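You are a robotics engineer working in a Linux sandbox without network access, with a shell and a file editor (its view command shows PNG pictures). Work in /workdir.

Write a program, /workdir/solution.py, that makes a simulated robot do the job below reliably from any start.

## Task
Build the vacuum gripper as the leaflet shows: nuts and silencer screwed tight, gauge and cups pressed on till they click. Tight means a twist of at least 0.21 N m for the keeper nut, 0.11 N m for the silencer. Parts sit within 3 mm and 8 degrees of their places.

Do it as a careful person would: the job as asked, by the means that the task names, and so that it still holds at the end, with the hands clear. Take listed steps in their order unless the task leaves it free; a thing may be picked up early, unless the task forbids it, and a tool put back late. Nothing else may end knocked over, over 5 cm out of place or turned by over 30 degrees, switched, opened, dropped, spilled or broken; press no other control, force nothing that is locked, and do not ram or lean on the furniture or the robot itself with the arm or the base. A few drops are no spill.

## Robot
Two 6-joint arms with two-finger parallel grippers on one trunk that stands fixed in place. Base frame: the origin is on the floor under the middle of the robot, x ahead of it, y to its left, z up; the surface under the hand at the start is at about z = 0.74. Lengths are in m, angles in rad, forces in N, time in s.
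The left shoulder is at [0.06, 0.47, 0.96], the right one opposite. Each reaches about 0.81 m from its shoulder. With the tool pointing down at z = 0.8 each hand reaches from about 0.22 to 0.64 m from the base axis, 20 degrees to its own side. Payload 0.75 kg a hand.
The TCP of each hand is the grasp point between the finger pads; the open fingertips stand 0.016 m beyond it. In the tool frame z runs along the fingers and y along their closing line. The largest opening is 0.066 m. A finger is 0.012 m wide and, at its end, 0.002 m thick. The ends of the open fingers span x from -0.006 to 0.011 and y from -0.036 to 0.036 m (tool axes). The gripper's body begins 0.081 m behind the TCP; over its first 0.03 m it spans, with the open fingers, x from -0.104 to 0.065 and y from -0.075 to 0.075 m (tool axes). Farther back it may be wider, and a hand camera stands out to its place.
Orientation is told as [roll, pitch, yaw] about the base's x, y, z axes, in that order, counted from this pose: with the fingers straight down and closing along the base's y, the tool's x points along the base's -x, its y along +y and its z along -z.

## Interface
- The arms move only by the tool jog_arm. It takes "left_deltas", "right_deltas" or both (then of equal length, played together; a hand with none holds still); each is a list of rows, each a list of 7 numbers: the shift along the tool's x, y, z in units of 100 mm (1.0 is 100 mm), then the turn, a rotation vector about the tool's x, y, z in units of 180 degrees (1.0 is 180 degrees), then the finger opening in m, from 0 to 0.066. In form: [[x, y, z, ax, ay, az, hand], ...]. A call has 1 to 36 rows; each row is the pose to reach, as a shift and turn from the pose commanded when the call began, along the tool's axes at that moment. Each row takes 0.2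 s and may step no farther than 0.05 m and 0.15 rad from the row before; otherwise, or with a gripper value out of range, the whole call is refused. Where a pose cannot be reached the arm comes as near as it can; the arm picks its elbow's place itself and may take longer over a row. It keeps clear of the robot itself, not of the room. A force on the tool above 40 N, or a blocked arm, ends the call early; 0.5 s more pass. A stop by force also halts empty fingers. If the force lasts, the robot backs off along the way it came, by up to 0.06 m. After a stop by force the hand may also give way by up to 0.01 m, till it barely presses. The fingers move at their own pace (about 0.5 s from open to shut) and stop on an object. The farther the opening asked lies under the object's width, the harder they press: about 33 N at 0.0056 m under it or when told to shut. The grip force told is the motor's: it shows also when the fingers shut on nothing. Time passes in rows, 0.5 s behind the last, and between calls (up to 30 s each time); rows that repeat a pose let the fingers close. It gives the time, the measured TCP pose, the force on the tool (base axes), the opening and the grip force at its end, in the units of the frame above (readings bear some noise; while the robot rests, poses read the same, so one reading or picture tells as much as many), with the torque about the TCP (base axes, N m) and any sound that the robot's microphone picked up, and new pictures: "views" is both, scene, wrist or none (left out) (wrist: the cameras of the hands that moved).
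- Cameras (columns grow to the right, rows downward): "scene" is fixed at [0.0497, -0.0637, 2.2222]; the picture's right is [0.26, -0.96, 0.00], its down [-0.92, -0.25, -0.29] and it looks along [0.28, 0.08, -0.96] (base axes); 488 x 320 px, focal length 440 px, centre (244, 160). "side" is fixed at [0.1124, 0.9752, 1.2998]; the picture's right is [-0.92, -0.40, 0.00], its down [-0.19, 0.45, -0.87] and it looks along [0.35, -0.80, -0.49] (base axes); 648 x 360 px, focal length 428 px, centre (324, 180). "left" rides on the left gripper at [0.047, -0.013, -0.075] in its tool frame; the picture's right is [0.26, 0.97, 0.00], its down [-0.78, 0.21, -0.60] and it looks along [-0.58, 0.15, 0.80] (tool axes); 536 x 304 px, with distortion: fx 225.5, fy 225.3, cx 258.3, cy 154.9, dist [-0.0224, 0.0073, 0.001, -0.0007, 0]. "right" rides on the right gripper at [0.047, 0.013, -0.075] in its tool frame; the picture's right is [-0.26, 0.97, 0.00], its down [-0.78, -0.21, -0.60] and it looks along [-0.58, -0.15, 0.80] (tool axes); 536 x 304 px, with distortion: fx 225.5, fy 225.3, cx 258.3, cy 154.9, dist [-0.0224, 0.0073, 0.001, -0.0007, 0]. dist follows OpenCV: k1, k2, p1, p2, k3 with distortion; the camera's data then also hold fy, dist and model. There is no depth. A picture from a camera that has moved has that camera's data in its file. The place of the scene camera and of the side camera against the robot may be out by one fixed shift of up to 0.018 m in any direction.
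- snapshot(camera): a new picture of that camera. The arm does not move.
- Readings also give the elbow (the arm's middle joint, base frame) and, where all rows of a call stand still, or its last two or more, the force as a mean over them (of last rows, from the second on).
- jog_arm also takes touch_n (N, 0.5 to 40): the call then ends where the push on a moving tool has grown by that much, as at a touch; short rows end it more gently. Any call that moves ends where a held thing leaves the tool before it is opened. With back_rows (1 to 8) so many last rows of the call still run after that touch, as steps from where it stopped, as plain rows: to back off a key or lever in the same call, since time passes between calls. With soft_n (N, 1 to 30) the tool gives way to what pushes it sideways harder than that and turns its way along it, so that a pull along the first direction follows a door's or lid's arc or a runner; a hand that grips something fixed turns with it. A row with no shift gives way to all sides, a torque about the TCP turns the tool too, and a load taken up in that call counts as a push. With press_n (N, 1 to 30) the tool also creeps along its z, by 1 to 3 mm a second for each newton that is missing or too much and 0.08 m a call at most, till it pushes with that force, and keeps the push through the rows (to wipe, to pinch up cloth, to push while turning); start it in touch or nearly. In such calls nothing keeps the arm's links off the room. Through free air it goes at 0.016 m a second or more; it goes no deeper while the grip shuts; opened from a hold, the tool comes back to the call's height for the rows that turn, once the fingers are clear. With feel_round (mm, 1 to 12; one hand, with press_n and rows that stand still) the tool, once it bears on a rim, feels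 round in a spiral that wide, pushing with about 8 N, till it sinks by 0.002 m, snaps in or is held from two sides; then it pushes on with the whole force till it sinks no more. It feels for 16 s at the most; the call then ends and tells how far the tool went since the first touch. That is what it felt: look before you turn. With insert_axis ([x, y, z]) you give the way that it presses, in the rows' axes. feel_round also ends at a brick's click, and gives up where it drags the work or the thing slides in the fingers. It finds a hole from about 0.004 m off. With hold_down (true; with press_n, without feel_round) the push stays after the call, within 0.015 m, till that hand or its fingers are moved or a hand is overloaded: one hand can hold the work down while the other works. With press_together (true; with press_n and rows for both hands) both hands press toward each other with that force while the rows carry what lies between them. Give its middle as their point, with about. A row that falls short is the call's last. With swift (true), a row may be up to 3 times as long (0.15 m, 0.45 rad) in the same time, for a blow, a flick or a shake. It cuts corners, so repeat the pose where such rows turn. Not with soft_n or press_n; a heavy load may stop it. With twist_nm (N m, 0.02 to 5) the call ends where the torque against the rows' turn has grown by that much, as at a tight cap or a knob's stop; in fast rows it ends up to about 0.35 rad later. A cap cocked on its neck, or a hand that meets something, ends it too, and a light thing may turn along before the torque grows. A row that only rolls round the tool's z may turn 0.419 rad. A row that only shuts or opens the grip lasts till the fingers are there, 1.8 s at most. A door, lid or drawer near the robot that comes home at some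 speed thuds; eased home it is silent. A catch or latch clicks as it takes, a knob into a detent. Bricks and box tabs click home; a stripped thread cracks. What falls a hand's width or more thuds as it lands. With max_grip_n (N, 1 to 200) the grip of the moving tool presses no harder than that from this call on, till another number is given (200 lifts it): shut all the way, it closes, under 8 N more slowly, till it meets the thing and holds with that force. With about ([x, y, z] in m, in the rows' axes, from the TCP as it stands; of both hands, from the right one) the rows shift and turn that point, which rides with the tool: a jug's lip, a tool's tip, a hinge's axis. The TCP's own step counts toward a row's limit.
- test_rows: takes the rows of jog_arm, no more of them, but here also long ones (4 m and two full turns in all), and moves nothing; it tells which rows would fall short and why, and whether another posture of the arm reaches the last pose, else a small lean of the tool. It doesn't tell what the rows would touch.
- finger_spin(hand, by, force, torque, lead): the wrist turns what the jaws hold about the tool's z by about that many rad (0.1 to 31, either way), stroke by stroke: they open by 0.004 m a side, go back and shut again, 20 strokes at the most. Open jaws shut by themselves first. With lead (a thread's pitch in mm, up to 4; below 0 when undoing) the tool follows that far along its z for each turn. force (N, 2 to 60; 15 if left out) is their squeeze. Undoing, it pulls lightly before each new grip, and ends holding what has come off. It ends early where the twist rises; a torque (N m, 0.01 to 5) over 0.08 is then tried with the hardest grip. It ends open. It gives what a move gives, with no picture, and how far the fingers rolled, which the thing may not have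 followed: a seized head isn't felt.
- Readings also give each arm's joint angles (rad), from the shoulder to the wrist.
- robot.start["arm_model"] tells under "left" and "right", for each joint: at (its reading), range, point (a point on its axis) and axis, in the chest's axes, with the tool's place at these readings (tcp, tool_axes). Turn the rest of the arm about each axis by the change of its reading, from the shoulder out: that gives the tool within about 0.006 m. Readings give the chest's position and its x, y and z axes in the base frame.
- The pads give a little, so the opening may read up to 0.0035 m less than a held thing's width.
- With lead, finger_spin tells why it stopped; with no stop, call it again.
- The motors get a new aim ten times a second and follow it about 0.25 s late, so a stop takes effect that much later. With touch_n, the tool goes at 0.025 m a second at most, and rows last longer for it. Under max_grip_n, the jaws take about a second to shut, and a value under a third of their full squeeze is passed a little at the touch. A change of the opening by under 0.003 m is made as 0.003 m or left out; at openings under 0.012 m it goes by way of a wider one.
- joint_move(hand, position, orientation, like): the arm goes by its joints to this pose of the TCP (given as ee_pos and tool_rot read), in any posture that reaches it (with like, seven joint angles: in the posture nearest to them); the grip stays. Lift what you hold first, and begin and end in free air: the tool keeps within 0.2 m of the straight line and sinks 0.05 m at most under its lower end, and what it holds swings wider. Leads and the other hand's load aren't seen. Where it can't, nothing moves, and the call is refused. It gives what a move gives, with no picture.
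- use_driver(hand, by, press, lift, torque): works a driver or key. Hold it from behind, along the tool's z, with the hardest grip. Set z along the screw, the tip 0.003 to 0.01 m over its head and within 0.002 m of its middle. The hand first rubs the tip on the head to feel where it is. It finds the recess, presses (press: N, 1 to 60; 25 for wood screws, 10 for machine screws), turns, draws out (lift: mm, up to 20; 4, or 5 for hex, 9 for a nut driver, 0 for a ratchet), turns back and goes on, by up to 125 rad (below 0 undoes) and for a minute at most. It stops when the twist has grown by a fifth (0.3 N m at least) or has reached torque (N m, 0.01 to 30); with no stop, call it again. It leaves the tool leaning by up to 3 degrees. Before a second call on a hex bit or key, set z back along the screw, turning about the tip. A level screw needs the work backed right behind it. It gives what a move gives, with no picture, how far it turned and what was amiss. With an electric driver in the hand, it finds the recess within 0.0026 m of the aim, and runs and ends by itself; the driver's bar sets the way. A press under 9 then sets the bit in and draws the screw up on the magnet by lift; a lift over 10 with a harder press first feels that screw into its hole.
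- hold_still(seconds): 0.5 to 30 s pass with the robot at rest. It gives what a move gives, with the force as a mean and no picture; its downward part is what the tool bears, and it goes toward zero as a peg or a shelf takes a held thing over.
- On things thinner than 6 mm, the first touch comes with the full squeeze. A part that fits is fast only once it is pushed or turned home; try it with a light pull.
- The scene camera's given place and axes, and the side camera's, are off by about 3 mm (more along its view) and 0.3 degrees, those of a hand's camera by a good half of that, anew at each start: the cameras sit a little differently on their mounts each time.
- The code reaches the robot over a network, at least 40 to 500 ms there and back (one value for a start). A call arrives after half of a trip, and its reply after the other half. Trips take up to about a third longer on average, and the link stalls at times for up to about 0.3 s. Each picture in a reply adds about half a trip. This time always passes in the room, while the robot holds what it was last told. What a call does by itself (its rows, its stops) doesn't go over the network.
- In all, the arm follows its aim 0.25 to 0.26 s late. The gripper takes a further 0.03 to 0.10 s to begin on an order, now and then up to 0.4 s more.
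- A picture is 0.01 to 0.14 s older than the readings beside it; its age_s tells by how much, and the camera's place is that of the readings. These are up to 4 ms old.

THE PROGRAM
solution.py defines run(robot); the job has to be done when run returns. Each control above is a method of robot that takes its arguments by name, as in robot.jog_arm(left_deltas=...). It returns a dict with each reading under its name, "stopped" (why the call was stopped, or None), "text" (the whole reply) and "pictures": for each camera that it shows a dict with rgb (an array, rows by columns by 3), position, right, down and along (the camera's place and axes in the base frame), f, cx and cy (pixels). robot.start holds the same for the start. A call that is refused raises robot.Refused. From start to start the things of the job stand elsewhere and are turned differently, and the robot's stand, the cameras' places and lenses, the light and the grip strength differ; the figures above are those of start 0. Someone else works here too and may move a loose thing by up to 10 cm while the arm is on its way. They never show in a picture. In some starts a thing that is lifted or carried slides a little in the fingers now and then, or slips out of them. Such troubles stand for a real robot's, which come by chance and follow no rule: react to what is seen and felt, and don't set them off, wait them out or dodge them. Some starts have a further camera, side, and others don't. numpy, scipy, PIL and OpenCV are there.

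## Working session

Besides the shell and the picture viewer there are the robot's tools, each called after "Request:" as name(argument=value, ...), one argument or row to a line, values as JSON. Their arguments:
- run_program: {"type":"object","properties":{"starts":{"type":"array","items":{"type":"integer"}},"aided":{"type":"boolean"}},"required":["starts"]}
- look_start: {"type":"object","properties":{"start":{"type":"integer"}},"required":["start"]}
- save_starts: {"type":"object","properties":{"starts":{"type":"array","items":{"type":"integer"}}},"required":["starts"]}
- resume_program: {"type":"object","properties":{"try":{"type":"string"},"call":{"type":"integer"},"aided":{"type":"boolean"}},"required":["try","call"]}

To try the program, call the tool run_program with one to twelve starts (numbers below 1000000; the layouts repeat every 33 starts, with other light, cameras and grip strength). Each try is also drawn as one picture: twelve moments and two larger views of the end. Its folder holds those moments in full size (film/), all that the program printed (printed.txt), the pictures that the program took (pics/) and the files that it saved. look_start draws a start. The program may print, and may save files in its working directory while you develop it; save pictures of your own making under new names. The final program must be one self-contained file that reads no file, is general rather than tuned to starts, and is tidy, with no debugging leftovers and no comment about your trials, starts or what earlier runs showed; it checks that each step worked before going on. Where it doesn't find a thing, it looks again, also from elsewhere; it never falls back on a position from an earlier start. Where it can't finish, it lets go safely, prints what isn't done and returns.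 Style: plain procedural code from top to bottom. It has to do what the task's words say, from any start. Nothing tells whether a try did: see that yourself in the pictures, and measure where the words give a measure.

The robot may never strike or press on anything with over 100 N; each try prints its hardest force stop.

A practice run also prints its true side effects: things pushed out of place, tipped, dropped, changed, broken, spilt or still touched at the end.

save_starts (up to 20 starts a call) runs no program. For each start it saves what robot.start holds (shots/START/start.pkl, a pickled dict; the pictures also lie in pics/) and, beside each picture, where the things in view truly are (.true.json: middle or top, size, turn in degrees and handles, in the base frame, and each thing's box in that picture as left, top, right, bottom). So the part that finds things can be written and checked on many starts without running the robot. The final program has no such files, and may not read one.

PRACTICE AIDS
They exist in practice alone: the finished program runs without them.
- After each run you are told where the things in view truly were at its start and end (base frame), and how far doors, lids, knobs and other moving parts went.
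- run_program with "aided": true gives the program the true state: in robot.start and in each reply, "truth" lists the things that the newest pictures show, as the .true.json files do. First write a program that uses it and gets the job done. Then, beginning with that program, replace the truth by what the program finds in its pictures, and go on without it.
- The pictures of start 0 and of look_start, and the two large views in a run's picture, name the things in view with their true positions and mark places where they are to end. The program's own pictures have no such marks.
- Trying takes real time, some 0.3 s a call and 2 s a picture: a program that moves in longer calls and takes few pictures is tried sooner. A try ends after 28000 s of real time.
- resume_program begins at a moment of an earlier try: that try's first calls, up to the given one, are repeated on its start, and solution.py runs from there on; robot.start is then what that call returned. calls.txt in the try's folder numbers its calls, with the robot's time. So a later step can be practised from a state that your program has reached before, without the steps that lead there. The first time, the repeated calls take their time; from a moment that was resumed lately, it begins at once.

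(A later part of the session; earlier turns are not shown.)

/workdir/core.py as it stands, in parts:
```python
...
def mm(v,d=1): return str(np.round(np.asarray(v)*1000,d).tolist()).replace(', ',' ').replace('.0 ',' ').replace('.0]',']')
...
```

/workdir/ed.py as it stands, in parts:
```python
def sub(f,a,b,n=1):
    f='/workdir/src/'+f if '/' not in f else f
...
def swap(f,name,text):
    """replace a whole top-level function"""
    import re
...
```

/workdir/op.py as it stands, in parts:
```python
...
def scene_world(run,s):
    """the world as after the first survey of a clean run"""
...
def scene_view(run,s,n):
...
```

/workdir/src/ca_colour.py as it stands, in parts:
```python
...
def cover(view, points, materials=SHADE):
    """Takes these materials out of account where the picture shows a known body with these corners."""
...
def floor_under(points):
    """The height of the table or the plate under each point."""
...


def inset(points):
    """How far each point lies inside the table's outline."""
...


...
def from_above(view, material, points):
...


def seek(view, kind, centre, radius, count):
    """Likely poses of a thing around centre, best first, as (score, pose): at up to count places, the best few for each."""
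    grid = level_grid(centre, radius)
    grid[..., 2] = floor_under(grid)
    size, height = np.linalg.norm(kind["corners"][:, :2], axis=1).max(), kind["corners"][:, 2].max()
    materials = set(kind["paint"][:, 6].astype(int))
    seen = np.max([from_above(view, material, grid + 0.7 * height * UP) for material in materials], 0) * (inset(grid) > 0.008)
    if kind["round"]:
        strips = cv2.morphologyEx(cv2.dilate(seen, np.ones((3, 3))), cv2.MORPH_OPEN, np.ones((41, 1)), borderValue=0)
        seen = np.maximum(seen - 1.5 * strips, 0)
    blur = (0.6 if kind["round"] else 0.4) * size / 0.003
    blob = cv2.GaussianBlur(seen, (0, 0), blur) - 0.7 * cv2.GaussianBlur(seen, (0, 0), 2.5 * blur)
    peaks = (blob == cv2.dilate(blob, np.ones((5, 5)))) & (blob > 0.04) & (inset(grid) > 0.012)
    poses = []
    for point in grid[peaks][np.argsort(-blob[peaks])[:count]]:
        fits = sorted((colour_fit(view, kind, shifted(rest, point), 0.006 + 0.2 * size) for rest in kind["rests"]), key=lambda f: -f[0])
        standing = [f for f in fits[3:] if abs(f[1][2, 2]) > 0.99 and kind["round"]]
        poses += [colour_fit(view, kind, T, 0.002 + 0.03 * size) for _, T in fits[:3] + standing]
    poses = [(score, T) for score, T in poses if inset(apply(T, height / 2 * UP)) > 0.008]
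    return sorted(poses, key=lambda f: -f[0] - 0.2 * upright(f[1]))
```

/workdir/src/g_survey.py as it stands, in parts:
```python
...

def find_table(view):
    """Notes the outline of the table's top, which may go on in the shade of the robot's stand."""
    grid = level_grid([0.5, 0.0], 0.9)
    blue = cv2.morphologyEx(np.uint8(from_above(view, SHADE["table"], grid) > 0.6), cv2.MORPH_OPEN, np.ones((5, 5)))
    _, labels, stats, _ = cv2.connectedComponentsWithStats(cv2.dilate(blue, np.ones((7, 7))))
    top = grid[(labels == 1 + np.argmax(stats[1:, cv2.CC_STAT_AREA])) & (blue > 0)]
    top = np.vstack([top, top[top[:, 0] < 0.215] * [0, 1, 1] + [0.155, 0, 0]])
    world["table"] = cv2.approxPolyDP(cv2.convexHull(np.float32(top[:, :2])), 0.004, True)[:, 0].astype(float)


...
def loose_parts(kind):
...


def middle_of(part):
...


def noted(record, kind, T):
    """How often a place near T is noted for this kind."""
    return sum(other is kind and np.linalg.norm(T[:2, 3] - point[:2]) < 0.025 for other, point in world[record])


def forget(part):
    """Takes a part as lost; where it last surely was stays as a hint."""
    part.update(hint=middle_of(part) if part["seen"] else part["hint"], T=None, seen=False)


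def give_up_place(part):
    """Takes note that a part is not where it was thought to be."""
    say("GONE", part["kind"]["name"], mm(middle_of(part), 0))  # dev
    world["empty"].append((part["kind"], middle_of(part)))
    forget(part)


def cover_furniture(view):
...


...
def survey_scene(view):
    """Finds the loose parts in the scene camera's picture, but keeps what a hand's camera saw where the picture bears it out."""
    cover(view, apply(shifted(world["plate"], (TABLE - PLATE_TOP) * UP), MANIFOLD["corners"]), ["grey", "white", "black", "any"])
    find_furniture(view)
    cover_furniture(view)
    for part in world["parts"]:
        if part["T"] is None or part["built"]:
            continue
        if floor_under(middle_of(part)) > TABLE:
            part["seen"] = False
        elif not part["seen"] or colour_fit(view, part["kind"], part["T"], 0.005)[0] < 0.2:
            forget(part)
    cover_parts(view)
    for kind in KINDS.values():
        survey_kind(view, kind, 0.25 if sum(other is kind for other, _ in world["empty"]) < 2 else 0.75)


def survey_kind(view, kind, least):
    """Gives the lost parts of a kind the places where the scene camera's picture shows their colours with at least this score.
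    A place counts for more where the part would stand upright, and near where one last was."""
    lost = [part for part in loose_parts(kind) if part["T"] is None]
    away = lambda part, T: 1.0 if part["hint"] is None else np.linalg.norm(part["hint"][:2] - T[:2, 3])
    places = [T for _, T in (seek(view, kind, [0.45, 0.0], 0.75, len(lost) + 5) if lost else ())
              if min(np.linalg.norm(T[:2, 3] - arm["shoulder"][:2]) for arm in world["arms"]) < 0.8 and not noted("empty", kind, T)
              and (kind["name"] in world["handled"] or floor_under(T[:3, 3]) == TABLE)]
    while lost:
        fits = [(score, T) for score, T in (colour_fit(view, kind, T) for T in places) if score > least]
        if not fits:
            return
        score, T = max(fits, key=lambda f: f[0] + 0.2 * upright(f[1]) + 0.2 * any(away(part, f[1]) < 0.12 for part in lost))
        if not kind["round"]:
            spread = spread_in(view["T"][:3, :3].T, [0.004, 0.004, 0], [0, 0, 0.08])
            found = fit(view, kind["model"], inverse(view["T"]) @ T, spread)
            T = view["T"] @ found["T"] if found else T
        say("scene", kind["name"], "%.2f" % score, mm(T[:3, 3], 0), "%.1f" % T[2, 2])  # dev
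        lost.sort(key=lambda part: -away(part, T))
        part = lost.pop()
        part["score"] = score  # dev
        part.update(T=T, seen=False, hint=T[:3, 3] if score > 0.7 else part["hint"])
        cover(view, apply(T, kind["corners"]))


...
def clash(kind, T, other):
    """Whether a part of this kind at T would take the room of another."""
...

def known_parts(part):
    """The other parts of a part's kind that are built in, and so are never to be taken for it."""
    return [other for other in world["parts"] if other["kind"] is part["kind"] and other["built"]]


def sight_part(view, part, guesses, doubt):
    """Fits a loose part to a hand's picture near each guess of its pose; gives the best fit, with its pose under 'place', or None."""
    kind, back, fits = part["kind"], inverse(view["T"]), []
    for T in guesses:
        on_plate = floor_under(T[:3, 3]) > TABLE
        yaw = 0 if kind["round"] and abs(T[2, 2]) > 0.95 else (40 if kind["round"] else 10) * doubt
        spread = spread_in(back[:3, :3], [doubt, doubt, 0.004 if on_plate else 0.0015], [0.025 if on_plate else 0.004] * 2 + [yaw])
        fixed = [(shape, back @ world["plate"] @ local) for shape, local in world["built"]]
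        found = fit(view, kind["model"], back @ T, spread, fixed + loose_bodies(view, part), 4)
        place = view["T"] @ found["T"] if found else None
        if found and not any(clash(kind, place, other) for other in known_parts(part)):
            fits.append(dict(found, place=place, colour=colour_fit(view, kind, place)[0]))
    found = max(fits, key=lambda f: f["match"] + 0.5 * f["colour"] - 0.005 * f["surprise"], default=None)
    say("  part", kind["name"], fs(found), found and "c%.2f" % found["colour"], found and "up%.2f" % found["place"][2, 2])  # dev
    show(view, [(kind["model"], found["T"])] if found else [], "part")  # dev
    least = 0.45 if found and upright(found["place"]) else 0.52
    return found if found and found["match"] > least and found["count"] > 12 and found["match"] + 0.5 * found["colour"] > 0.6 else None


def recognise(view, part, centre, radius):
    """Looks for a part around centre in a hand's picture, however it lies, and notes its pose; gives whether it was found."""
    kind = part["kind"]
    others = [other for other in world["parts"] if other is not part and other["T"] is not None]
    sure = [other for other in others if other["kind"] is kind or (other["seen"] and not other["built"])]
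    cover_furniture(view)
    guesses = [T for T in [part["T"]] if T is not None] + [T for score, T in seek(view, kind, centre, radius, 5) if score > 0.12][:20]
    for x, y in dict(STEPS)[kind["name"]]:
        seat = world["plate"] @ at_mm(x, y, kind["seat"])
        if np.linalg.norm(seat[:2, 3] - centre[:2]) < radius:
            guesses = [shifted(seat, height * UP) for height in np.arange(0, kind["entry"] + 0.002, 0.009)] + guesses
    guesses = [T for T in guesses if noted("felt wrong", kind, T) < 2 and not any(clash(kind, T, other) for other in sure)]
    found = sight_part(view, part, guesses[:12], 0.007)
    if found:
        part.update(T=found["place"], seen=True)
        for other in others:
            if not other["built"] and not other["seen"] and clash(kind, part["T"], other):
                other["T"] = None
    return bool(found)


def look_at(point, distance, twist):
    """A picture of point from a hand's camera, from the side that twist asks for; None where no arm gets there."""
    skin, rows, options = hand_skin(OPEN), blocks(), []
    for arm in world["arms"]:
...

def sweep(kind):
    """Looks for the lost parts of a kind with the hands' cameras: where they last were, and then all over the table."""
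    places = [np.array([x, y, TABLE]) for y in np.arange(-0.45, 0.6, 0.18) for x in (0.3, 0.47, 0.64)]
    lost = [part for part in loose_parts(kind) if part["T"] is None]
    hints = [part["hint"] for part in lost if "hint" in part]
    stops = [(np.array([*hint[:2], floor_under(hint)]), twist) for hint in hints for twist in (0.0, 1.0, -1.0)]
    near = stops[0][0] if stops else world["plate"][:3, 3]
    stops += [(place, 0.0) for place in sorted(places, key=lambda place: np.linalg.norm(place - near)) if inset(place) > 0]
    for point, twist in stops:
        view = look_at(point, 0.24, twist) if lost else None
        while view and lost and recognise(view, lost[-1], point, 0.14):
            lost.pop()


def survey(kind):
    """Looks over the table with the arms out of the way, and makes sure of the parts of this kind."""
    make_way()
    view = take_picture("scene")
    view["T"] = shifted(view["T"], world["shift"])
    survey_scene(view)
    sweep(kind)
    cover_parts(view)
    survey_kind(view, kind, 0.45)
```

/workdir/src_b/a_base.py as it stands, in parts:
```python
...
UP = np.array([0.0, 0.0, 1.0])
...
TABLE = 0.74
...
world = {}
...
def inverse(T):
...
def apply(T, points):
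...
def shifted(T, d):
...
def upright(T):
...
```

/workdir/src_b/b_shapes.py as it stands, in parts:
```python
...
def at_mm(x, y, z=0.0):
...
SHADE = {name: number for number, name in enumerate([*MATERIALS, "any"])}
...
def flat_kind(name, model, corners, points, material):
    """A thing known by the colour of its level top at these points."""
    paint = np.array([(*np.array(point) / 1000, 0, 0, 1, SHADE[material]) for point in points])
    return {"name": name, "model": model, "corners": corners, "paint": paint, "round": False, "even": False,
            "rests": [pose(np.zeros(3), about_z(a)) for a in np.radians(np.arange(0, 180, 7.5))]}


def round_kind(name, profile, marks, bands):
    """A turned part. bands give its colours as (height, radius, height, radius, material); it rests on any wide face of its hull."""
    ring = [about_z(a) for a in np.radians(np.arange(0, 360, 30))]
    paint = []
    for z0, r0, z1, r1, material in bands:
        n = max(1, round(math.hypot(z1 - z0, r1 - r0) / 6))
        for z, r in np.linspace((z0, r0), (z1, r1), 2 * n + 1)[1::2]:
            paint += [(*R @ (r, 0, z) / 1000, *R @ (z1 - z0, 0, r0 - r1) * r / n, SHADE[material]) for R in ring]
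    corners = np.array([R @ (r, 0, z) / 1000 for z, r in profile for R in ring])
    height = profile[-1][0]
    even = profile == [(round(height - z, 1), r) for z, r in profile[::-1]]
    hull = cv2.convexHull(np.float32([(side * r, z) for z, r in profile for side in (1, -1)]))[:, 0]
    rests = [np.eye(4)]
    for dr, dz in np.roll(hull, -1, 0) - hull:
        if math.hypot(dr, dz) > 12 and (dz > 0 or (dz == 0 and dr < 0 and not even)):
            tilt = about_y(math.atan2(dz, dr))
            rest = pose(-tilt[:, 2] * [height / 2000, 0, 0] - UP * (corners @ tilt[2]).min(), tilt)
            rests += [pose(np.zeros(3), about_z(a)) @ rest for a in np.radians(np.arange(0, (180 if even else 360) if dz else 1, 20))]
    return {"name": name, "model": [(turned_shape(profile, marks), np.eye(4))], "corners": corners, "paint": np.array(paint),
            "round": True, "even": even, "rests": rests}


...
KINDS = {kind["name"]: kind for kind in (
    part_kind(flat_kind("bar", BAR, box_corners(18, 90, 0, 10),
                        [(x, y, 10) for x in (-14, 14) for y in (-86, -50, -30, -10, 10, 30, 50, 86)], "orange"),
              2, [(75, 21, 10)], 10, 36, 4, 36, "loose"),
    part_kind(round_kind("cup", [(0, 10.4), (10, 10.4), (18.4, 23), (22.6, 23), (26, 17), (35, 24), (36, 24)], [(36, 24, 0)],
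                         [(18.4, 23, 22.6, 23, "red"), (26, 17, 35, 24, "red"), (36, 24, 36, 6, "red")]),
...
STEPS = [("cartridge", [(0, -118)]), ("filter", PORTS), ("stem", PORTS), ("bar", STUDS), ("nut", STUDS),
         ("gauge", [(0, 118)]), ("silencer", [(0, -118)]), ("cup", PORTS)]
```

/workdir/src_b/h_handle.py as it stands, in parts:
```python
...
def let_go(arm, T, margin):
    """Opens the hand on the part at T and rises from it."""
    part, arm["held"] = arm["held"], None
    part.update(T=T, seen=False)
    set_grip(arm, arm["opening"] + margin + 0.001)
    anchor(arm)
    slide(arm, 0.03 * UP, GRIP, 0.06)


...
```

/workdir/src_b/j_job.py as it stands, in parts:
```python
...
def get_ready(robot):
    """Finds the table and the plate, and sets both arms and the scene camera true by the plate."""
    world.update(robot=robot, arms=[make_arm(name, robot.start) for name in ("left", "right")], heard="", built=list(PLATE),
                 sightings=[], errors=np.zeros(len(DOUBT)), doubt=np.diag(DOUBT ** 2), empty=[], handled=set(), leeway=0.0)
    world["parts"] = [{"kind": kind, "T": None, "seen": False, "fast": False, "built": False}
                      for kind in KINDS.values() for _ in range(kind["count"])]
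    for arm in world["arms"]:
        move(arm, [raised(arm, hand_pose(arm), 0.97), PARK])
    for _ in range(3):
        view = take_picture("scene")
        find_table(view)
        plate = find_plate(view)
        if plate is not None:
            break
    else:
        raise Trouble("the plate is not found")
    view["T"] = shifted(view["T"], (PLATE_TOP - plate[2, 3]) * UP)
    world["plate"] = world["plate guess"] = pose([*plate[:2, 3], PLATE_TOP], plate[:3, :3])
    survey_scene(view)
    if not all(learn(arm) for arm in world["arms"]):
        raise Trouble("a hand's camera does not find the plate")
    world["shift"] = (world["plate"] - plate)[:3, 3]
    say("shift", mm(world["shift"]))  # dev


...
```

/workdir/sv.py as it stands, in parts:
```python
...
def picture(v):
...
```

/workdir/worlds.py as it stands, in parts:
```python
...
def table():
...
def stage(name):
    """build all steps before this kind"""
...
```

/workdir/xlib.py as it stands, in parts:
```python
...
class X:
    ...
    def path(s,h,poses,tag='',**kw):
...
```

```bash
cd /workdir && cat ed.py build.py sv.py op.py worlds.py; cat rc.py; cat mc2.py; cat fake.py
```

```text
def sub(f,a,b,n=1):
    f='/workdir/src/'+f if '/' not in f else f
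    s=open(f).read();assert s.count(a)>=1,(f,a);assert n==0 or s.count(a)==1,('many',f,a);open(f,'w').write(s.replace(a,b))
def swap(f,name,text):
    """replace a whole top-level function"""
    import re
    f='/workdir/src/'+f;s=open(f).read();m=re.search(r'^def %s\(.*?(?=\n\n\n|\Z)'%name,s,re.S|re.M);assert m,name
    open(f,'w').write((s[:m.start()]+text.strip('\n')+s[m.end():]).rstrip('\n').replace('\n\n\n\n\n\n','\n\n\n')+'\n')
import glob,sys
def build(dst='/workdir/core.py'):
    s='\n\n'.join(open(f).read().rstrip('\n')+'\n' for f in sorted(glob.glob('/workdir/src/*.py')))
    if dst.endswith('core.py'): s+='\n\n'+open('/workdir/hooks.py').read()
    else: s=''.join(l for l in s.splitlines(True) if not l.rstrip().endswith('# dev'))
    open(dst,'w').write(s)
if __name__=='__main__': build(*sys.argv[1:])
"""offline scene survey on logged parked pictures: python sv.py RUN [starts]"""
from dev import *
import geo,sys,mont,time,glob,re
core.say=lambda *a:None
def survey_of(run,s):
    world.clear();L=load(run,s);st=L[0]['r'];e=[e for e in L if e['call']=='snapshot' and 'scene' in e['r']['pictures']][0]
    world.update(built=list(PLATE),arms=[make_arm(h,st) for h in('left','right')],empty=[],handled=set(),leeway=0.0)
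    world['parts']=[dict(kind=k,T=None,seen=False,built=False) for k in KINDS.values() for _ in range(k['count'])]
    v=make_view('scene',e['r']['pictures']['scene']);find_table(v);P=find_plate(v)
    if P is None: return v,None,None
    v['T']=shifted(v['T'],UP*(PLATE_TOP-P[2,3]));P[2,3]=PLATE_TOP;world['plate']=P;survey_scene(v)
    return v,P,e['r'].get('truth') or geo.truth(s%33)
def picture(v):
    im=cv2.resize(v['rgb'].astype(np.uint8)[...,::-1],None,fx=2,fy=2,interpolation=cv2.INTER_CUBIC);px=lambda P:np.rint((pixels(v,apply(inverse(v['T']),P))+0.5)*2-0.5).astype(np.int32)
    cv2.polylines(im,[px(np.column_stack([world['table'],np.full(len(world['table']),TABLE)]))],True,(255,255,0))
    for pts,m in world['covers']: cv2.polylines(im,[cv2.convexHull(px(pts))],True,(255,0,255))
    for u in px(apply(world['plate'],[(0,-0.118,0)])): cv2.circle(im,tuple(u),9,(0,255,0))
    for p in world['parts']:
        if p['T'] is not None:
            h=cv2.convexHull(px(apply(p['T'],p['kind']['corners'])));cv2.polylines(im,[h],True,(0,255,255));cv2.putText(im,p['kind']['name'][:3],tuple(h[:,0].max(0)),0,0.4,(255,255,255))
    return im
def starts(run): return sorted(int(re.search(r'start(\d+)',f)[1]) for f in glob.glob('/workdir/runs/%s_start*'%run))
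if __name__=='__main__':
 for run in sys.argv[1].split(','):
  for s in list(map(int,sys.argv[2:])) or starts(run):
    t=time.time();v,P,tr=survey_of(run,s)
    if P is None: print(s,'NO PLATE');continue
    cv2.imwrite('v/s%d.jpg'%s,picture(v));E=[];out=[]
    for x in tr:
        if x['name'] not in NAMES: continue
        C=[p for p in world['parts'] if p['T'] is not None and p['kind']['name']==NAMES[x['name']]]
        d=[middle_of(p)[:2]-x['centre'][:2] for p in C];k=np.argmin([np.linalg.norm(a) for a in d]) if C else None
        if k is None or np.linalg.norm(d[k])>0.03: out.append('miss:%s%s'%(NAMES[x['name']],'' if 'box' in x else '(hid)'))
        else:
            E.append(d[k])
            if upright(C[k]['T'])!=(x['tilt']<10): out.append('tilt:'+NAMES[x['name']])
    E=np.array(E);E-=np.median(E,0)
    print(s,'%.1fs'%(time.time()-t),mm(P[:2,3],0),'yaw %.1f'%math.degrees(yaw_of(P)),'furn',len(world['furniture']),'err %.1f'%(1000*np.linalg.norm(E,axis=1).max()),'low',*['%s%.2f'%(p['kind']['name'][:3],p['score']) for p in world['parts'] if p['T'] is not None and p['score']<0.45],'lying',*[p['kind']['name'] for p in world['parts'] if p['T'] is not None and not upright(p['T'])],'lost',*[p['kind']['name'] for p in world['parts'] if p['T'] is None],*out)
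"""pictures of a clean run"""
from worlds import *
import json
def pic(run,s,n):
    f=[f for f in glob.glob('/workdir/runs/%s_start%d/pics/%03d_*.png'%(run,s,n)) if 'side' not in f][0];j=json.load(open(f[:-3]+'json'));j['rgb']=cv2.imread(f)[...,::-1];return re.search(r'_([a-z]+).png',f)[1],j
def hand_view(run,s,n,opening=0.066):
    name,j=pic(run,s,n);arm=[a for a in world['arms'] if a['name']==name][0];arm['q']=solve(arm,camera_pose(j)@inverse(arm['given mount']));arm['opening']=opening
    class R:
        def snapshot(s,camera): return {'pictures':{camera:j}}
    world['robot']=R();world['heard']='';return look(arm)
def scene_world(run,s):
    """the world as after the first survey of a clean run"""
    get(s%33);N=sorted(int(re.search(r'/(\d+)_scene',f)[1]) for f in glob.glob('/workdir/runs/%s_start%d/pics/*_scene.png'%(run,s)))
    world.pop('plate');world.pop('table colours',None);v=make_view('scene',pic(run,s,N[1])[1]);find_table(v);P=find_plate(v)
    world['shift']=UP*(PLATE_TOP-P[2,3]);v['T']=shifted(v['T'],world['shift']);P[2,3]=PLATE_TOP;world['plate']=P
    for p in world['parts']: p.update(T=None,seen=False)
    survey_scene(v);return v,N
def scene_view(run,s,n):
    v=make_view('scene',pic(run,s,n)[1]);v['T']=shifted(v['T'],world['shift']);return v
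"""cache of surveyed worlds, one a layout"""
from sv import *
import pickle
def table():
    out={}
    for run in('028','027','026','025','023','022','021','020'):
        for s in starts(run): out.setdefault(s%33,(run,s))
    return out
def get(l):
    W=pickle.load(open('/workdir/worlds.pkl','rb'))[l];world.clear();world.update(W);world['built']=list(PLATE)
    for p in world['parts']: p['kind']=KINDS[p['kind']]
    world['felt wrong']=[];world['doubt']=np.diag(DOUBT**2)
def stage(name):
    """build all steps before this kind"""
    for n,places in STEPS:
        if n==name: break
        for xy,p in zip(places,loose_parts(KINDS[n])): p.update(T=world['plate']@at_mm(*xy,KINDS[n]['seat']),built=True)
if __name__=='__main__':
    out={}
    for l,(run,s) in sorted(table().items()):
        v,P,tr=survey_of(run,s);W={k:world[k] for k in('arms','plate','table','furniture','covers','empty','handled','leeway')}
        W['covers']=[(a,list(b)) for a,b in W['covers']];W['parts']=[dict(p,kind=p['kind']['name']) for p in world['parts']];out[l]=pickle.loads(pickle.dumps(W))
        print(l,run,s,mm(P[:2,3],0),'lost',[p['kind'] for p in W['parts'] if p['T'] is None],'leaflet',mm(world['furniture'][1][:2],0),round(world['furniture'][1][5]*1000),'table',mm(world['table'].min(0),0),mm(world['table'].max(0),0),flush=True)
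    pickle.dump(out,open('worlds.pkl','wb'))
"""offline recognise test on logged wrist pictures"""
from sv import *
import copy
core.show=lambda *a:None
def restore(L,k):
    e=L[k];world['plate']=e['plate'];world['parts']=[dict(kind=KINDS[n],T=None if T is None else T.copy(),seen=sn,built=b,fast=f) for n,T,sn,b,f in e['parts']]
    world['built']=list(PLATE)+[(sh,inverse(e['plate'])@p['T']@pl) for p in world['parts'] if p['built'] for sh,pl in p['kind']['model']]
    j=k
    while 'left_joint angles' not in L[j]['r']: j-=1
    world['heard']='';world['felt wrong']=[];note_reply(L[j]['r'])
    for a in world['arms']:
        s=e['arms'][a['name']];a.update(offsets=s['offsets'],mount=s['mount'],command=s['command'],way=s['way'],held=None)
    cam=e['kw']['camera'];arm=[a for a in world['arms'] if a['name']==cam][0]
    class R:
        def snapshot(s,camera): return e['r']
    world['robot']=R();return look(arm)
def cases(run,s):
    out=[];prev=''
    lines=open('/workdir/runs/%s_start%d/notes.txt'%(run,s)).read().split('\n')
    for a,b in zip(lines,lines[1:]):
        if ' PLAN ' in a and ' part ' in b: out.append((int(re.search(r'#(\d+)',b)[1])-1,b.split('part ')[1].split()[0],np.array(re.search(r'from \[(.*?)\]',a)[1].split(),float)/1000))
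    return out
if __name__=='__main__':
  run=sys.argv[1];rng=np.random.default_rng(0)
  for s in map(int,sys.argv[2:]):
    survey_of(run,s);L=load(run,s);res=[]
    for k,name,p in cases(run,s)[::2]+([(768,'silencer',np.array([0.787,0.364,0.74]))] if (run,s)==('023',125) else []):
        v=restore(L,k);part=min([q for q in world['parts'] if q['kind']['name']==name and q['T'] is not None],key=lambda q:np.linalg.norm(q['T'][:3,3]-p))
        ref=sight_part(v,part,[part['T']],0.006);part['T']=shifted(part['T'],rng.normal(size=3)*[.01,.01,0]);t=time.time()
        ok=recognise(v,part,middle_of(part),0.04)
        res.append('%s:%s'%(name[:3],'none' if not ok else 'noref' if not ref else '%.0f%s'%(1000*np.linalg.norm((part['T']-ref['place'])[:3,3]),'' if upright(part['T']) else 'LYING'))+'/%.0fs'%(time.time()-t))
    print(s,*res,flush=True)
def state(run,s,k):
    survey_of(run,s);L=load(run,s)
    k=max(j for j in range(min(k+1,len(L))) if L[j]['call']=='snapshot' and L[j]['kw']['camera']!='scene')
    return restore(L,k),L
"""fallen parts: share with no grip. python mc2.py first step"""
from mc import *
def fallen(l,n=2):
    get(l);rng=np.random.default_rng(l+100);out=[]
    for k in range(len(world['parts'])):
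        get(l);p=world['parts'][k];kind=p['kind']
        if not kind['round']: continue
        stage(kind['name']);rows=blocks(p)[1:];places=dict(STEPS)[kind['name']]
        for mode in('home','way','plate')[:3]:
          for _ in range(60):
            seat=apply(world['plate'],[*np.array(places[rng.integers(len(places))])/1000,0]);f={'home':0,'way':rng.uniform(),'plate':1}[mode]
            c=p['T'][:3,3]*(1-f)+seat*f+rng.normal(size=3)*{'home':0.025,'way':0.06,'plate':0.08}[mode];c[2]=TABLE
            T=shifted(pose(np.zeros(3),about_z(rng.uniform(0,6.28)))@kind['rests'][rng.integers(1,len(kind['rests']))],c);C=apply(T,kind['corners'])
            if inset(C).min()>0.0 and gaps(C+0.002*UP,rows).min()>0.0: out.append((k,mode,T));break
    return out
if __name__=='__main__':
  tot=collections.Counter();bad=collections.Counter()
  for l in range(int(sys.argv[1]),33,int(sys.argv[2])):
    for k,mode,T in fallen(l):
        get(l);p=world['parts'][k];kind=p['kind'];stage(kind['name']);p.update(T=T,seen=True);tot[mode]+=1;world['leeway']=0.004
        rows=np.array(fixed_blocks()+[r for q in world['parts'] if q['built'] for r in part_blocks(q)])
        G=side_grips(kind)+(core.last_grips(kind) if hasattr(core,'last_grips') else [])
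        if any(stances(a,kind,T,G[i::4],0.016,rows) for i in range(4) for a in world['arms']): continue
        bad[mode]+=1;print(l,k,kind['name'],mode,mm(middle_of(p)[:2],0),cause(p),flush=True)
  print('total',tot,'bad',bad)
"""a kinematic stand-in for control-flow tests: perfect arm, perception patched. python fake.py RUN START [fault rate] [seed]"""
import sys,os,numpy as np,math,time
from dev import *
import core,dev
class Refused(Exception): pass
class Fake:
    Refused=Refused
    def __init__(s,run,n,rate,seed):
        L=load(run,n);s.start=L[0]['r'];s.scene=[e for e in L if e['call']=='snapshot' and 'scene' in e['r']['pictures']][0]['r']['pictures']['scene']
        s.A={h:core.make_arm(h,s.start) for h in('left','right')};s.t=0;s.op={h:0.066 for h in s.A};s.rate=rate;s.rng=np.random.default_rng(seed);s.turn=0
    def reply(s):
        r={'stopped':None,'text':'','time_s':s.t,'pictures':{}}
        for h,a in s.A.items():
            q=np.zeros(7);q[core.JOINTS]=a['q'];r.update({h+'_joint angles':q,h+'_opening':s.op[h],h+'_force':[0,0,0],h+'_ft_torque':[0,0,0],h+'_grasp_force':0})
        return r
    def jog_arm(s,left_deltas=None,right_deltas=None,**kw):
        out={}
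        for h,rows in(('left',left_deltas),('right',right_deltas)):
            if rows is None: continue
            assert 1<=len(rows)<=36;a=s.A[h];T0=core.forward(a,a['command']);last=np.eye(4);W=[w for w in world['arms'] if w['name']==h][0];held=W['held']
            for r in rows:
                D=core.pose(np.array(r[:3])/10,core.turn(np.array(r[3:6])*math.pi));d,an=core.apart(last,D);assert d<=0.05 and an<=0.15 and 0<=r[6]<=0.066,(d,an,r);last=D
                q=core.solve(a,T0@D);assert q is not None;a['command']=q;pl=0.9*core.friction(q);c=q+core.sag(q);new=np.clip(a['q'],c-pl,c+pl);s.t+=0.2
                if held:
                    F=forward(a,new)@W['in hand'];k=held['kind']
                    if floor_under(F[:3,3])>TABLE and F[2,3]<PLATE_TOP+(k['seat']/1000+0.005*(k['joint']=='thread')):
                        T=forward(a,new if 'twist_nm' in kw else a['q']);new=solve(a,shifted(T,UP*(PLATE_TOP+k['seat']/1000+0.005*(k['joint']=='thread')-(T@W['in hand'])[2,3])));out['heard']='snap'*(k['joint']=='snap' and s.rng.random()<0.5)
                elif r[6]==0 and not kw and s.op[h]==0:
                    T=forward(a,new);tip=apply(T,[0.006,0,0.016])
                    for p in world['parts']:
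                        if p['T'] is not None and np.linalg.norm(p['T'][:2,3]-apply(forward(a,a['q']),[0.006,0,0.016])[:2])<0.008 and tip[2]<PLATE_TOP+p['kind']['seat']/1000+p['kind']['height']: T=forward(a,a['q']);new=solve(a,shifted(T,UP*(PLATE_TOP+p['kind']['seat']/1000+p['kind']['height']-apply(T,[0.006,0,0.016])[2])))
                a['q']=new
                if r[6]>0.004: s.op[h]=r[6]
                elif not held:
                    g=apply(forward(a,a['q']),GRIP);P=[p for p in world['parts'] if p['T'] is not None and np.linalg.norm(middle_of(p)-g)<0.05 and g[2]-0.004<apply(p['T'],p['kind']['corners'])[:,2].max()+0.002];P.sort(key=lambda p:np.linalg.norm(middle_of(p)-g))
                    s.op[h]=P[0]['kind']['width']-0.001 if P else 0
            if held and s.rng.random()<s.rate/4: s.op[h]=0;out['stopped']='the thing left the tool'
            elif s.rng.random()<s.rate/10: out['stopped']='force';a['command']=a['q']-lag(a['q'],W['way'])
            if 'twist_nm' in kw and not held:
                s.turn+=1
                if s.turn>12: out['stopped']='the torque grew';a['command']=a['q']-lag(a['q'],W['way'])
            elif held: s.turn=0
        s.t+=0.7;return dict(s.reply(),**out)
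    def snapshot(s,camera):
        s.t+=0.3;return {'pictures':{camera:s.scene if camera=='scene' else s.start['pictures'][camera]}}
if __name__=='__main__':
    os.makedirs('/tmp/sm',exist_ok=True);os.chdir('/tmp/sm');rate=float(sys.argv[3]) if len(sys.argv)>3 else 0
    F=Fake(sys.argv[1],int(sys.argv[2]),rate,int(sys.argv[4]) if len(sys.argv)>4 else 0);real=core.fit;SHOW[0]=False;realc=core.colour_fit
    def fit(view,model,T,spread,others=(),tries=3):
        if view['name']=='scene': return real(view,model,T,spread,others,tries)
        if F.rng.random()<rate: return None
        return dict(T=T,match=0.8,count=100,surprise=1,information=np.eye(6)*1e6,covariance=np.eye(6)*1e-8)
    core.fit=fit;core.colour_fit=lambda view,kind,T,reach=0.0:realc(view,kind,T,reach) if view['name']=='scene' and not world['handled'] else (0.8,T)
    rs=core.survey_scene
    def survey_scene(view):
        if not world['sightings']: return rs(view)
        for p in world['parts']:
            if p['T'] is None:
                S=free_spots(p,world['arms'][:1] if F.rng.random()<0.5 else world['arms'][1:],6);R=p['kind']['rests'];p.update(T=S[F.rng.integers(len(S))]@R[F.rng.integers(len(R))],seen=False)
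    core.survey_scene=survey_scene;fp=core.find_plate;core.find_plate=lambda v:None if world['sightings'] else fp(v)
    Logged.put=lambda s,*a:setattr(s,'n',s.n+1)
    dev_run(F)
```

```bash
cd /workdir && ls; ls tries* 2>/dev/null | tail -40; df -h . | tail -1
```

```text
__pycache__
blk.py
build.py
bundle.py
cal1.py
cal2.py
cal3.py
cal4.py
cal5.py
cal6.py
cal7.py
col1.py
col2.py
colours.pkl
core.py
dev.py
dev1.py
ds.py
ed.py
ev.py
exp.py
fake.py
final_a.py
final_b.py
geo.py
hooks.py
kin.py
lg.py
mc.py
mc2.py
mont.py
obs.py
op.py
peek.py
pics
pl.py
plates.pkl
plot.py
q.py
rc.py
rep.py
runs
sh.py
shots
smoke.sh
sol_dev.py
solution.py
src
src_b
start0
sv.py
tr.sh
up.py
v
vis.py
worlds.pkl
worlds.py
xlib.py
/dev/vda        252G   17G   65G  20% /
```

```bash
cd /workdir && grep -n "seen=True\|hint" src/*.py && cat mc.py && sed -n 1,60p hooks.py && cat dev.py
```

```text
src/g_survey.py:68:    """Takes a part as lost; where it last surely was stays as a hint."""
src/g_survey.py:69:    part.update(hint=middle_of(part) if part["seen"] else part["hint"], T=None, seen=False)
src/g_survey.py:113:    away = lambda part, T: 1.0 if part["hint"] is None else np.linalg.norm(part["hint"][:2] - T[:2, 3])
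src/g_survey.py:130:        part.update(T=T, seen=False, hint=T[:3, 3] if score > 0.7 else part["hint"])
src/g_survey.py:185:        part.update(T=found["place"], seen=True)
src/g_survey.py:228:    hints = [part["hint"] for part in lost if "hint" in part]
src/g_survey.py:229:    stops = [(np.array([*hint[:2], floor_under(hint)]), twist) for hint in hints for twist in (0.0, 1.0, -1.0)]
src/h_handle.py:44:            part.update(T=found["place"], seen=True)
src/h_handle.py:131:        part.update(T=found["place"], seen=True)
src/h_handle.py:159:            part.update(T=None, seen=False, hint=held_pose(arm)[:3, 3])
src/h_handle.py:160:            say("DROPPED", mm(part["hint"]))  # dev
src/h_handle.py:166:        if part and part["T"] is None and floor_under(part["hint"]) > TABLE:
src/h_handle.py:167:            part["T"] = pose([*part["hint"][:2], floor_under(part["hint"])])
src/i_fit.py:177:        part.update(T=found["place"], seen=True)
"""moved parts: share with no plan. python mc.py first step"""
from worlds import *
import collections
core.inspect=lambda p:p.update(seen=True)
def cases(l,n=3):
    get(l);rng=np.random.default_rng(l);out=[]
    for k,p in enumerate(world['parts']):
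        rows=blocks(p)[1:];got=0
        for _ in range(40):
            T=shifted(p['T'],rng.uniform(0.04,0.1)*about_z(rng.uniform(0,6.28))[:,0]);C=apply(T,p['kind']['corners']*[1,1,0])+0.002*UP
            if inset(C).min()>0.005 and gaps(C,rows).min()>0.002 and upright(T): out.append((k,T));got+=1
            if got==n: break
    return out
def cause(p):
    P=middle_of(p)*[1,1,0]+[0,0,0.745];r=min(np.linalg.norm(P[:2]-a['shoulder'][:2]) for a in world['arms']);F=np.array(fixed_blocks());g=gaps(P[None],F)[0]
    return 'r%.0f plate%.0f stand%.0f leaf%.0f rail%.0f'%(1000*r,1000*g[2],1000*g[7],1000*g[8],1000*g[-1])
if __name__=='__main__':
  tot=bad=0
  for l in range(int(sys.argv[1]),33,int(sys.argv[2])):
    for k,T in cases(l):
        get(l);p=world['parts'][k];kind=p['kind'];stage(kind['name']);p.update(T=T,seen=True);tot+=1
        rows=np.array(fixed_blocks()+[r for q in world['parts'] if q['built'] for r in part_blocks(q)]);G=grips_of(kind)[::3]
        if any(stances(a,kind,T,G,0.02,rows) for a in world['arms']): continue
        world['leeway']=0.004
        if reach_cost(kind,T,rows)<math.inf: continue
        early=reach_cost(kind,T,np.array(fixed_blocks()))<math.inf
        if not kind['round'] and plan_towing(p): continue
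        bad+=1;print(l,k,kind['name'],mm(T[:2,3],0),cause(p),'OK-if-early'*bool(early),flush=True)
  print('total',tot,'bad',bad)
# development hooks
NAMES={'bronze filter':'filter','cup stem':'stem','keeper bar':'bar','ejector cartridge':'cartridge','bellows cup':'cup','keeper nut':'nut'}
import time
LOG=[];T0=time.time();SHOW=[True]
def say(*a):
    if not LOG: LOG.append(open('notes.txt','w'))
    print('%4.0f/%.0f #%d'%(world['reply']['time_s'] if 'reply' in world else 0,time.time()-T0,getattr(world.get('robot'),'n',0)),*a,file=LOG[0]);LOG[0].flush()
def mm(v,d=1): return str(np.round(np.asarray(v)*1000,d).tolist()).replace(', ',' ').replace('.0 ',' ').replace('.0]',']')
def fs(f): return 'none' if not f else 'm%.2f n%.0f s%.0f'%(f['match'],f['count'],f['surprise'])
def change(A,B): return mm(B[:3,3]-A[:3,3])+mm(turn_vector(B[:3,:3]@A[:3,:3].T),0)
def draw(view,items,scale=2,others=(),gamma=0.7):
    im=(255*(view['rgb'].clip(0,255)/255)**gamma).astype(np.uint8)[...,::-1]
    im=cv2.resize(im,None,fx=scale,fy=scale,interpolation=cv2.INTER_CUBIC)
    for model,T in items:
        for u,v in (pixels(view,visible_edges(view,model,T,others)[0])+0.5)*scale-0.5:
            cv2.circle(im,(int(round(u*16)),int(round(v*16))),10,(0,255,255),-1,cv2.LINE_AA,4)
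    return im
def show(view,items,name):
    if SHOW[0]: cv2.imwrite('%04d_%s.jpg'%(world['robot'].n,name),draw(view,items),[1,80])
def truth_of(name,p):
    r=getattr(world['robot'],'last',{});T=[t for t in r.get('truth') or [] if NAMES.get(t['name'],t['name'].split()[-1])==name]
    if not T: return ''
    t=min(T,key=lambda t:np.linalg.norm(np.array(t['centre'][:2])-p[:2]));return 'TRUE %s foot %s tilt %s yaw %s'%(mm(t['centre'][:2]),mm(t['foot_top_z'][0]),t['tilt'],t['yaw'])
def forces(arm):
    r=world['reply'];n=arm['name'];return 'F',np.round(r.get(n+'_mean force') or r[n+'_force'],0).tolist(),'M',r[n+'_ft_torque'],'op',mm(arm['opening']),r['stopped'] or '',*[l for l in r['text'].split('\n') if any(w in l.lower() for w in('sound','click','crack','thud','heard','reach'))]
"""development helpers: logging robot"""
from core import *
import core,pickle,time
class Enough(BaseException): pass
class Logged:
    def __init__(s,robot,sim=1e9,real=1e9,built=99):
        s.r=robot;s.start=robot.start;s.Refused=robot.Refused;s.f=open('log.pkl','wb');s.n=0;s.tag='';s.put('start',{},robot.start);s.lim=sim,real,built;s.t0=time.time();s.last=robot.start;s.t=0
    def put(s,name,kw,r):
        st={a['name']:dict({k:np.copy(a[k]) for k in('command','way','offsets','mount')},held=a['held'] and a['held']['kind']['name'],inhand=a.get('in hand')) for a in world.get('arms',[])}
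        parts=[(p['kind']['name'],p['T'],p['seen'],p['built'],p.get('fast')) for p in world.get('parts',[])]
        pickle.dump(dict(n=s.n,call=name,kw=kw,r=r,tag=s.tag,arms=st,plate=world.get('plate'),parts=parts,errors=world.get('errors'),guess=world.get('plate guess'),doubt=world.get('doubt') if name=='snapshot' else None),s.f);s.f.flush();s.n+=1
    def __getattr__(s,name):
        def call(**kw):
            if s.t>s.lim[0] or time.time()-s.t0>s.lim[1] or sum(p['built'] for p in world.get('parts',[]))>=s.lim[2]: raise Enough
            r=getattr(s.r,name)(**kw);s.put(name,kw,r);s.last=r;s.t=r.get('time_s',s.t);return r
        return call
def dev_run(robot,**kw):
    R=Logged(robot,**kw)
    try: core.run(R)
    except Enough: print('cut')
    except Exception as e:
        import traceback;say(traceback.format_exc());print('CRASH',repr(e),traceback.extract_tb(e.__traceback__)[-1].name)
    print('built',sum(p['built'] for p in world.get('parts',[])),'sim %.0f real %.0f calls %d'%(R.t,time.time()-R.t0,R.n))
def load(run,s):
    out=[]
    with open(f'/workdir/runs/{run}_start{s}/log.pkl','rb') as f:
        while True:
            try: out.append(pickle.load(f))
            except Exception: return out
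```

```bash
cd /workdir && cat > /tmp/e1.py <<'EOF'
import sys;sys.path.insert(0,'/workdir')
from ed import *
sub('g_survey.py','''def forget(part):
    """Takes a part as lost; where it last surely was stays as a hint."""
    part.update(hint=middle_of(part) if part["seen"] else part["hint"], T=None, seen=False)


''','''def seen_at(part, T):
    """Takes note of a close sighting, which stays as a hint should the part get lost."""
    part.update(T=T, seen=True, hint=T[:3, 3].copy())


''')
sub('g_survey.py','''middle_of(part)))
    forget(part)''','''middle_of(part)))
    part.update(T=None, seen=False)''')
sub('g_survey.py','''            forget(part)''','''            part.update(T=None, seen=False)''')
sub('g_survey.py','''    cover(view, apply(shifted(world["plate"], (TABLE''','''    find_table(view)
    cover(view, apply(shifted(world["plate"], (TABLE''')
swap('g_survey.py','recognise','''
def recognise(view, part, centre, radius):
    """Looks for a part around centre in a hand's picture, however it lies, and notes its pose; gives whether it was found."""
    kind = part["kind"]
    others = [other for other in world["parts"] if other is not part and other["T"] is not None]
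    sure = [other for other in others if other["kind"] is kind or (other["seen"] and not other["built"])]
    cover_furniture(view)
    for other in others:
        if other["built"]:
            cover(view, apply(other["T"], other["kind"]["corners"]), other["kind"]["materials"])
    guesses = [T for T in [part["T"]] if T is not None] + [T for score, T in seek(view, kind, centre, radius, 5) if score > 0.12][:20]
    for x, y in dict(STEPS)[kind["name"]]:
        seat = world["plate"] @ at_mm(x, y, kind["seat"])
        if np.linalg.norm(seat[:2, 3] - centre[:2]) < radius and kind["name"] in world["handled"]:
            guesses = [shifted(seat, height * UP) for height in np.arange(0, kind["entry"] + 0.002, 0.009)] + guesses
    guesses = [T for T in guesses if noted("felt wrong", kind, T) < 2 and not any(clash(kind, T, other) for other in sure)]
    found = sight_part(view, part, guesses[:12], 0.007, sure)
    if found:
        seen_at(part, found["place"])
        for other in others:
            if not other["built"] and not other["seen"] and clash(kind, part["T"], other):
                other["T"] = None
    return bool(found)
''')
sub('g_survey.py','''def known_parts(part):
    """The other parts of a part's kind that are built in, and so are never to be taken for it."""
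    return [other for other in world["parts"] if other["kind"] is part["kind"] and other["built"]]


def sight_part(view, part, guesses, doubt):
    """Fits a loose part to a hand's picture near each guess of its pose; gives the best fit, with its pose under 'place', or None."""
    kind, back, fits = part["kind"], inverse(view["T"]), []
''','''def sight_part(view, part, guesses, doubt, known=()):
    """Fits a loose part to a hand's picture near each guess of its pose; gives the best fit, with its pose under 'place', or None.
    The known parts, and those of its kind that are built in, are never taken for it."""
    kind, back, fits = part["kind"], inverse(view["T"]), []
    known = [*known, *(other for other in world["parts"] if other["kind"] is kind and other["built"])]
''')
sub('g_survey.py','for other in known_parts(part))','for other in known)')
swap('g_survey.py','sweep','''
def sweep(kind):
    """Looks for the lost parts of a kind with the hands' cameras: where they last were, and then all over the table."""
    places = [np.array([x, y, TABLE]) for y in np.arange(-0.63, 0.82, 0.18) for x in (0.27, 0.44, 0.61, 0.76)]
    places = [place for place in places if inset(place) > 0.03 and shoulder_distance(place) < 0.8]
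    lost = [part for part in loose_parts(kind) if part["T"] is None]
    hints = [part["hint"] for part in lost if part["hint"] is not None]
    stops = [(np.array([*hint[:2], floor_under(hint)]), twist) for hint in hints for twist in (0.0, 1.0, -1.0)]
    near = stops[0][0] if stops else world["plate"][:3, 3]
    for point, twist in stops + [(place, 0.0) for place in sorted(places, key=lambda place: np.linalg.norm(place - near))]:
        view = look_at(point, 0.24, twist) if lost else None
        while view and lost and recognise(view, lost[-1], point, 0.14):
            lost.pop()
''')
sub('g_survey.py','''if min(np.linalg.norm(T[:2, 3] - arm["shoulder"][:2]) for arm in world["arms"]) < 0.8 and not''','''if shoulder_distance(T[:3, 3]) < 0.8 and not''')
sub('g_survey.py','''def noted(record''','''def shoulder_distance(point):
    return min(np.linalg.norm(point[:2] - arm["shoulder"][:2]) for arm in world["arms"])


def noted(record''')
sub('g_survey.py','survey_kind(view, kind, 0.45)','survey_kind(view, kind, 0.25)')
sub('h_handle.py','''            part.update(T=found["place"], seen=True)
        elif rise''','''            seen_at(part, found["place"])
        elif rise''')
sub('h_handle.py','''        part.update(T=found["place"], seen=True)''','''        seen_at(part, found["place"])''')
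sub('i_fit.py','''        part.update(T=found["place"], seen=True)''','''        seen_at(part, found["place"])''')
sub('h_handle.py','''    part.update(T=T, seen=False)
    set_grip''','''    part.update(T=T, seen=False, hint=T[:3, 3].copy())
    set_grip''')
sub('j_job.py','"T": None, "seen": False,','"T": None, "hint": None, "seen": False,')
sub('b_shapes.py','''"paint": paint, "round": False, "even": False,''','''"paint": paint, "materials": [material], "round": False, "even": False,''')
sub('b_shapes.py','''            "round": True, "even": even, "rests": rests}''','''            "materials": sorted({band[4] for band in bands}), "round": True, "even": even, "rests": rests}''')
sub('ca_colour.py','''    materials = set(kind["paint"][:, 6].astype(int))
    seen = np.max([from_above(view, material, grid + 0.7 * height * UP) for material in materials], 0) * (inset(grid) > 0.008)''','''    seen = np.max([from_above(view, SHADE[name], grid + 0.7 * height * UP) for name in kind["materials"]], 0) * (inset(grid) > 0.008)''')
sub('/workdir/sv.py','T=None,seen=False,built=False','T=None,hint=None,seen=False,built=False')
sub('/workdir/rc.py','seen=sn,built=b','hint=None,seen=sn,built=b')
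sub('/workdir/op.py','p.update(T=None,seen=False)','p.update(T=None,seen=False,hint=None)')
sub('/workdir/worlds.py',"p['kind']=KINDS[p['kind']]","p['kind']=KINDS[p['kind']];p.setdefault('hint',None)")
EOF
python /tmp/e1.py && python build.py && time python sv.py 026,027,028 2>&1 | tail -40
```

```text
166 3.9s [476 149] yaw 0.2 furn 16 err 3.6 low lying lost
167 3.8s [491 7] yaw 0.1 furn 16 err 3.7 low lying lost
168 3.2s [493 -8] yaw 0.0 furn 16 err 5.9 low lying lost
169 2.8s [485 3] yaw -0.1 furn 16 err 3.8 low lying lost
170 3.1s [474 -3] yaw -0.1 furn 16 err 13.1 low lying lost
171 3.1s [482 -8] yaw 0.2 furn 16 err 5.3 low lying lost
172 2.9s [533 55] yaw -0.1 furn 16 err 3.7 low lying lost
173 3.1s [478 110] yaw -0.0 furn 16 err 5.4 low lying lost
174 2.7s [491 202] yaw 0.1 furn 16 err 4.9 low lying lost
177 3.3s [382 1] yaw -0.1 furn 16 err 5.0 low lying lost
182 3.6s [487 114] yaw -0.1 furn 16 err 5.9 low lying lost tilt:filter
185 3.5s [487 -5] yaw -0.2 furn 16 err 3.9 low lying lost
178 3.6s [447 54] yaw -0.1 furn 16 err 2.7 low lying lost
179 3.8s [487 -3] yaw 0.0 furn 16 err 3.3 low lying nut lost tilt:nut
180 3.7s [472 5] yaw -0.3 furn 16 err 3.5 low lying lost
181 3.8s [471 99] yaw 0.3 furn 16 err 4.1 low lying lost
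186 4.3s [436 43] yaw 0.1 furn 16 err 4.4 low lying lost
187 3.6s [437 -47] yaw 0.2 furn 16 err 4.0 low lying lost
188 3.6s [493 -102] yaw 0.1 furn 16 err 4.0 low lying lost
190 3.7s [478 -2] yaw -0.0 furn 16 err 4.3 low lying lost
199 3.8s [483 137] yaw -0.2 furn 16 err 3.7 low lying lost
202 3.3s [483 -5] yaw -0.1 furn 16 err 3.1 low lying lost
206 2.9s [471 105] yaw -0.3 furn 16 err 9.5 low lying lost
207 3.6s [489 210] yaw -0.0 furn 16 err 6.3 low lying lost
210 3.4s [387 -1] yaw 0.2 furn 16 err 5.0 low lying lost
212 3.8s [496 -5] yaw -0.1 furn 16 err 2.5 low lying lost
214 3.6s [485 105] yaw -0.2 furn 16 err 3.7 low lying lost
219 3.5s [442 47] yaw 0.4 furn 16 err 5.3 low lying lost
220 3.8s [439 -48] yaw -0.1 furn 16 err 3.4 low lying lost
224 3.6s [490 44] yaw 0.1 furn 16 err 3.8 low lying lost
226 3.4s [476 45] yaw -0.2 furn 16 err 1.8 low lying lost
229 3.6s [433 57] yaw -0.1 furn 16 err 3.1 low nut0.42 lying nut lost miss:stem(hid) miss:bar(hid) miss:nut(hid)
232 3.5s [492 146] yaw 0.4 furn 16 err 6.6 low lying lost
235 3.6s [489 11] yaw 0.0 furn 16 err 3.7 low lying nut lost miss:bar(hid)
239 3.5s [489 109] yaw 0.1 furn 16 err 6.7 low lying lost
240 3.5s [486 212] yaw -0.0 furn 16 err 5.9 low lying nut nut lost tilt:nut
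real	2m6.777s
user	2m1.392s
sys	0m4.359s
```

```bash
cd /workdir && cat > /tmp/t1.py <<'EOF'
import sys;sys.path.insert(0,'/workdir')
from op import *
core.say=lambda *a:None
for s,n in((408,452),(423,437)):
    v,N=scene_world('030',s);print(s,N[:14])
    print(' first',[(mm(p['T'][:2,3],0),round(p['score'],2),upright(p['T'])) for p in world['parts'] if p['kind']['name']=='stem' and p['T'] is not None])
    stage('stem');world['handled']|={'cartridge','filter'}
    for m in [k for k in N if k>=n-60][:3]:
        v=scene_view('030',s,m);survey_scene(v)
        print(' ',m,[(mm(p['T'][:2,3],0),round(p['score'],2),upright(p['T'])) for p in world['parts'] if p['kind']['name']=='stem' and p['T'] is not None])
        cv2.imwrite('/workdir/v/t%d_%d.jpg'%(s,m),picture(v))
EOF
python /tmp/t1.py; cat runs/030_start408/printed.txt | head -20; cat runs/030_start423/printed.txt | head -20
```

```text
408 [0, 4, 30, 109, 358, 363, 394, 452, 485, 552, 609, 646, 670, 696]
 first [('[192 107]', np.float64(0.58), np.True_), ('[281 230]', np.float64(0.91), np.True_), ('[490 7]', np.float64(0.91), np.True_), ('[594 252]', np.float64(0.99), np.True_)]
  394 [('[259 322]', np.float64(0.84), np.True_), ('[490 7]', np.float64(0.92), np.True_), ('[193 106]', np.float64(0.59), np.True_)]
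  452 [('[257 320]', np.float64(0.84), np.True_), ('[190 105]', np.float64(0.59), np.True_)]
  485 [('[259 322]', np.float64(0.84), np.True_), ('[192 107]', np.float64(0.58), np.True_)]
423 [0, 4, 30, 103, 344, 432, 437, 527, 563, 652, 827, 862, 957, 1066]
 first [('[377 482]', np.float64(0.89), np.True_), ('[441 410]', np.float64(0.9), np.True_), ('[352 232]', np.float64(0.95), np.True_), ('[680 346]', np.float64(0.97), np.True_)]
  432 [('[801 728]', np.float64(0.33), np.False_), ('[719 713]', np.float64(0.35), np.False_), ('[630 701]', np.float64(0.26), np.False_), ('[738 338]', np.float64(0.36), np.True_)]
  437 [('[725 730]', np.float64(0.36), np.False_), ('[801 728]', np.float64(0.31), np.False_), ('[660 729]', np.float64(0.27), np.False_), ('[738 331]', np.float64(0.38), np.True_)]
  527 [('[218 725]', np.float64(0.28), np.False_), ('[731 713]', np.float64(0.34), np.False_), ('[502 726]', np.float64(0.28), np.False_), ('[738 338]', np.float64(0.37), np.True_)]
Trying again: the stem is not as it was seen.
Trying again: the stem is not as it was seen.
Trying again: no stem is found that can be taken.
Trying again: the stem is not as it was seen.
Trying again: the bar slipped.
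Trying again: the plate is not seen.
Trying again: the plate is not seen.
Trying again: the plate is not seen.
Trying again: the plate is not seen.
Trying again: the plate is not seen.
Trying again: the plate is not seen.
Trying again: the plate is not seen.
Trying again: the plate is not seen.
Trying again: the plate is not seen.
Trying again: the plate is not seen.
Trying again: the plate is not seen.
Trying again: the plate is not seen.
Trying again: the plate is not seen.
Trying again: the plate is not seen.
Trying again: the plate is not seen.
Trying again: the stem is not as it was seen.
Trying again: the stem is not as it was seen.
Trying again: no stem is found that can be taken.
Trying again: the plate is not seen.
Trying again: the plate is not seen.
Trying again: the plate is not seen.
Trying again: the plate is not seen.
Trying again: the plate is not seen.
Trying again: the plate is not seen.
Trying again: the plate is not seen.
Trying again: the plate is not seen.
Trying again: the plate is not seen.
Trying again: the plate is not seen.
Trying again: the plate is not seen.
Trying again: the plate is not seen.
Trying again: the plate is not seen.
Trying again: the plate is not seen.
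Trying again: the plate is not seen.
Trying again: the plate is not seen.
Trying again: the plate is not seen.
```

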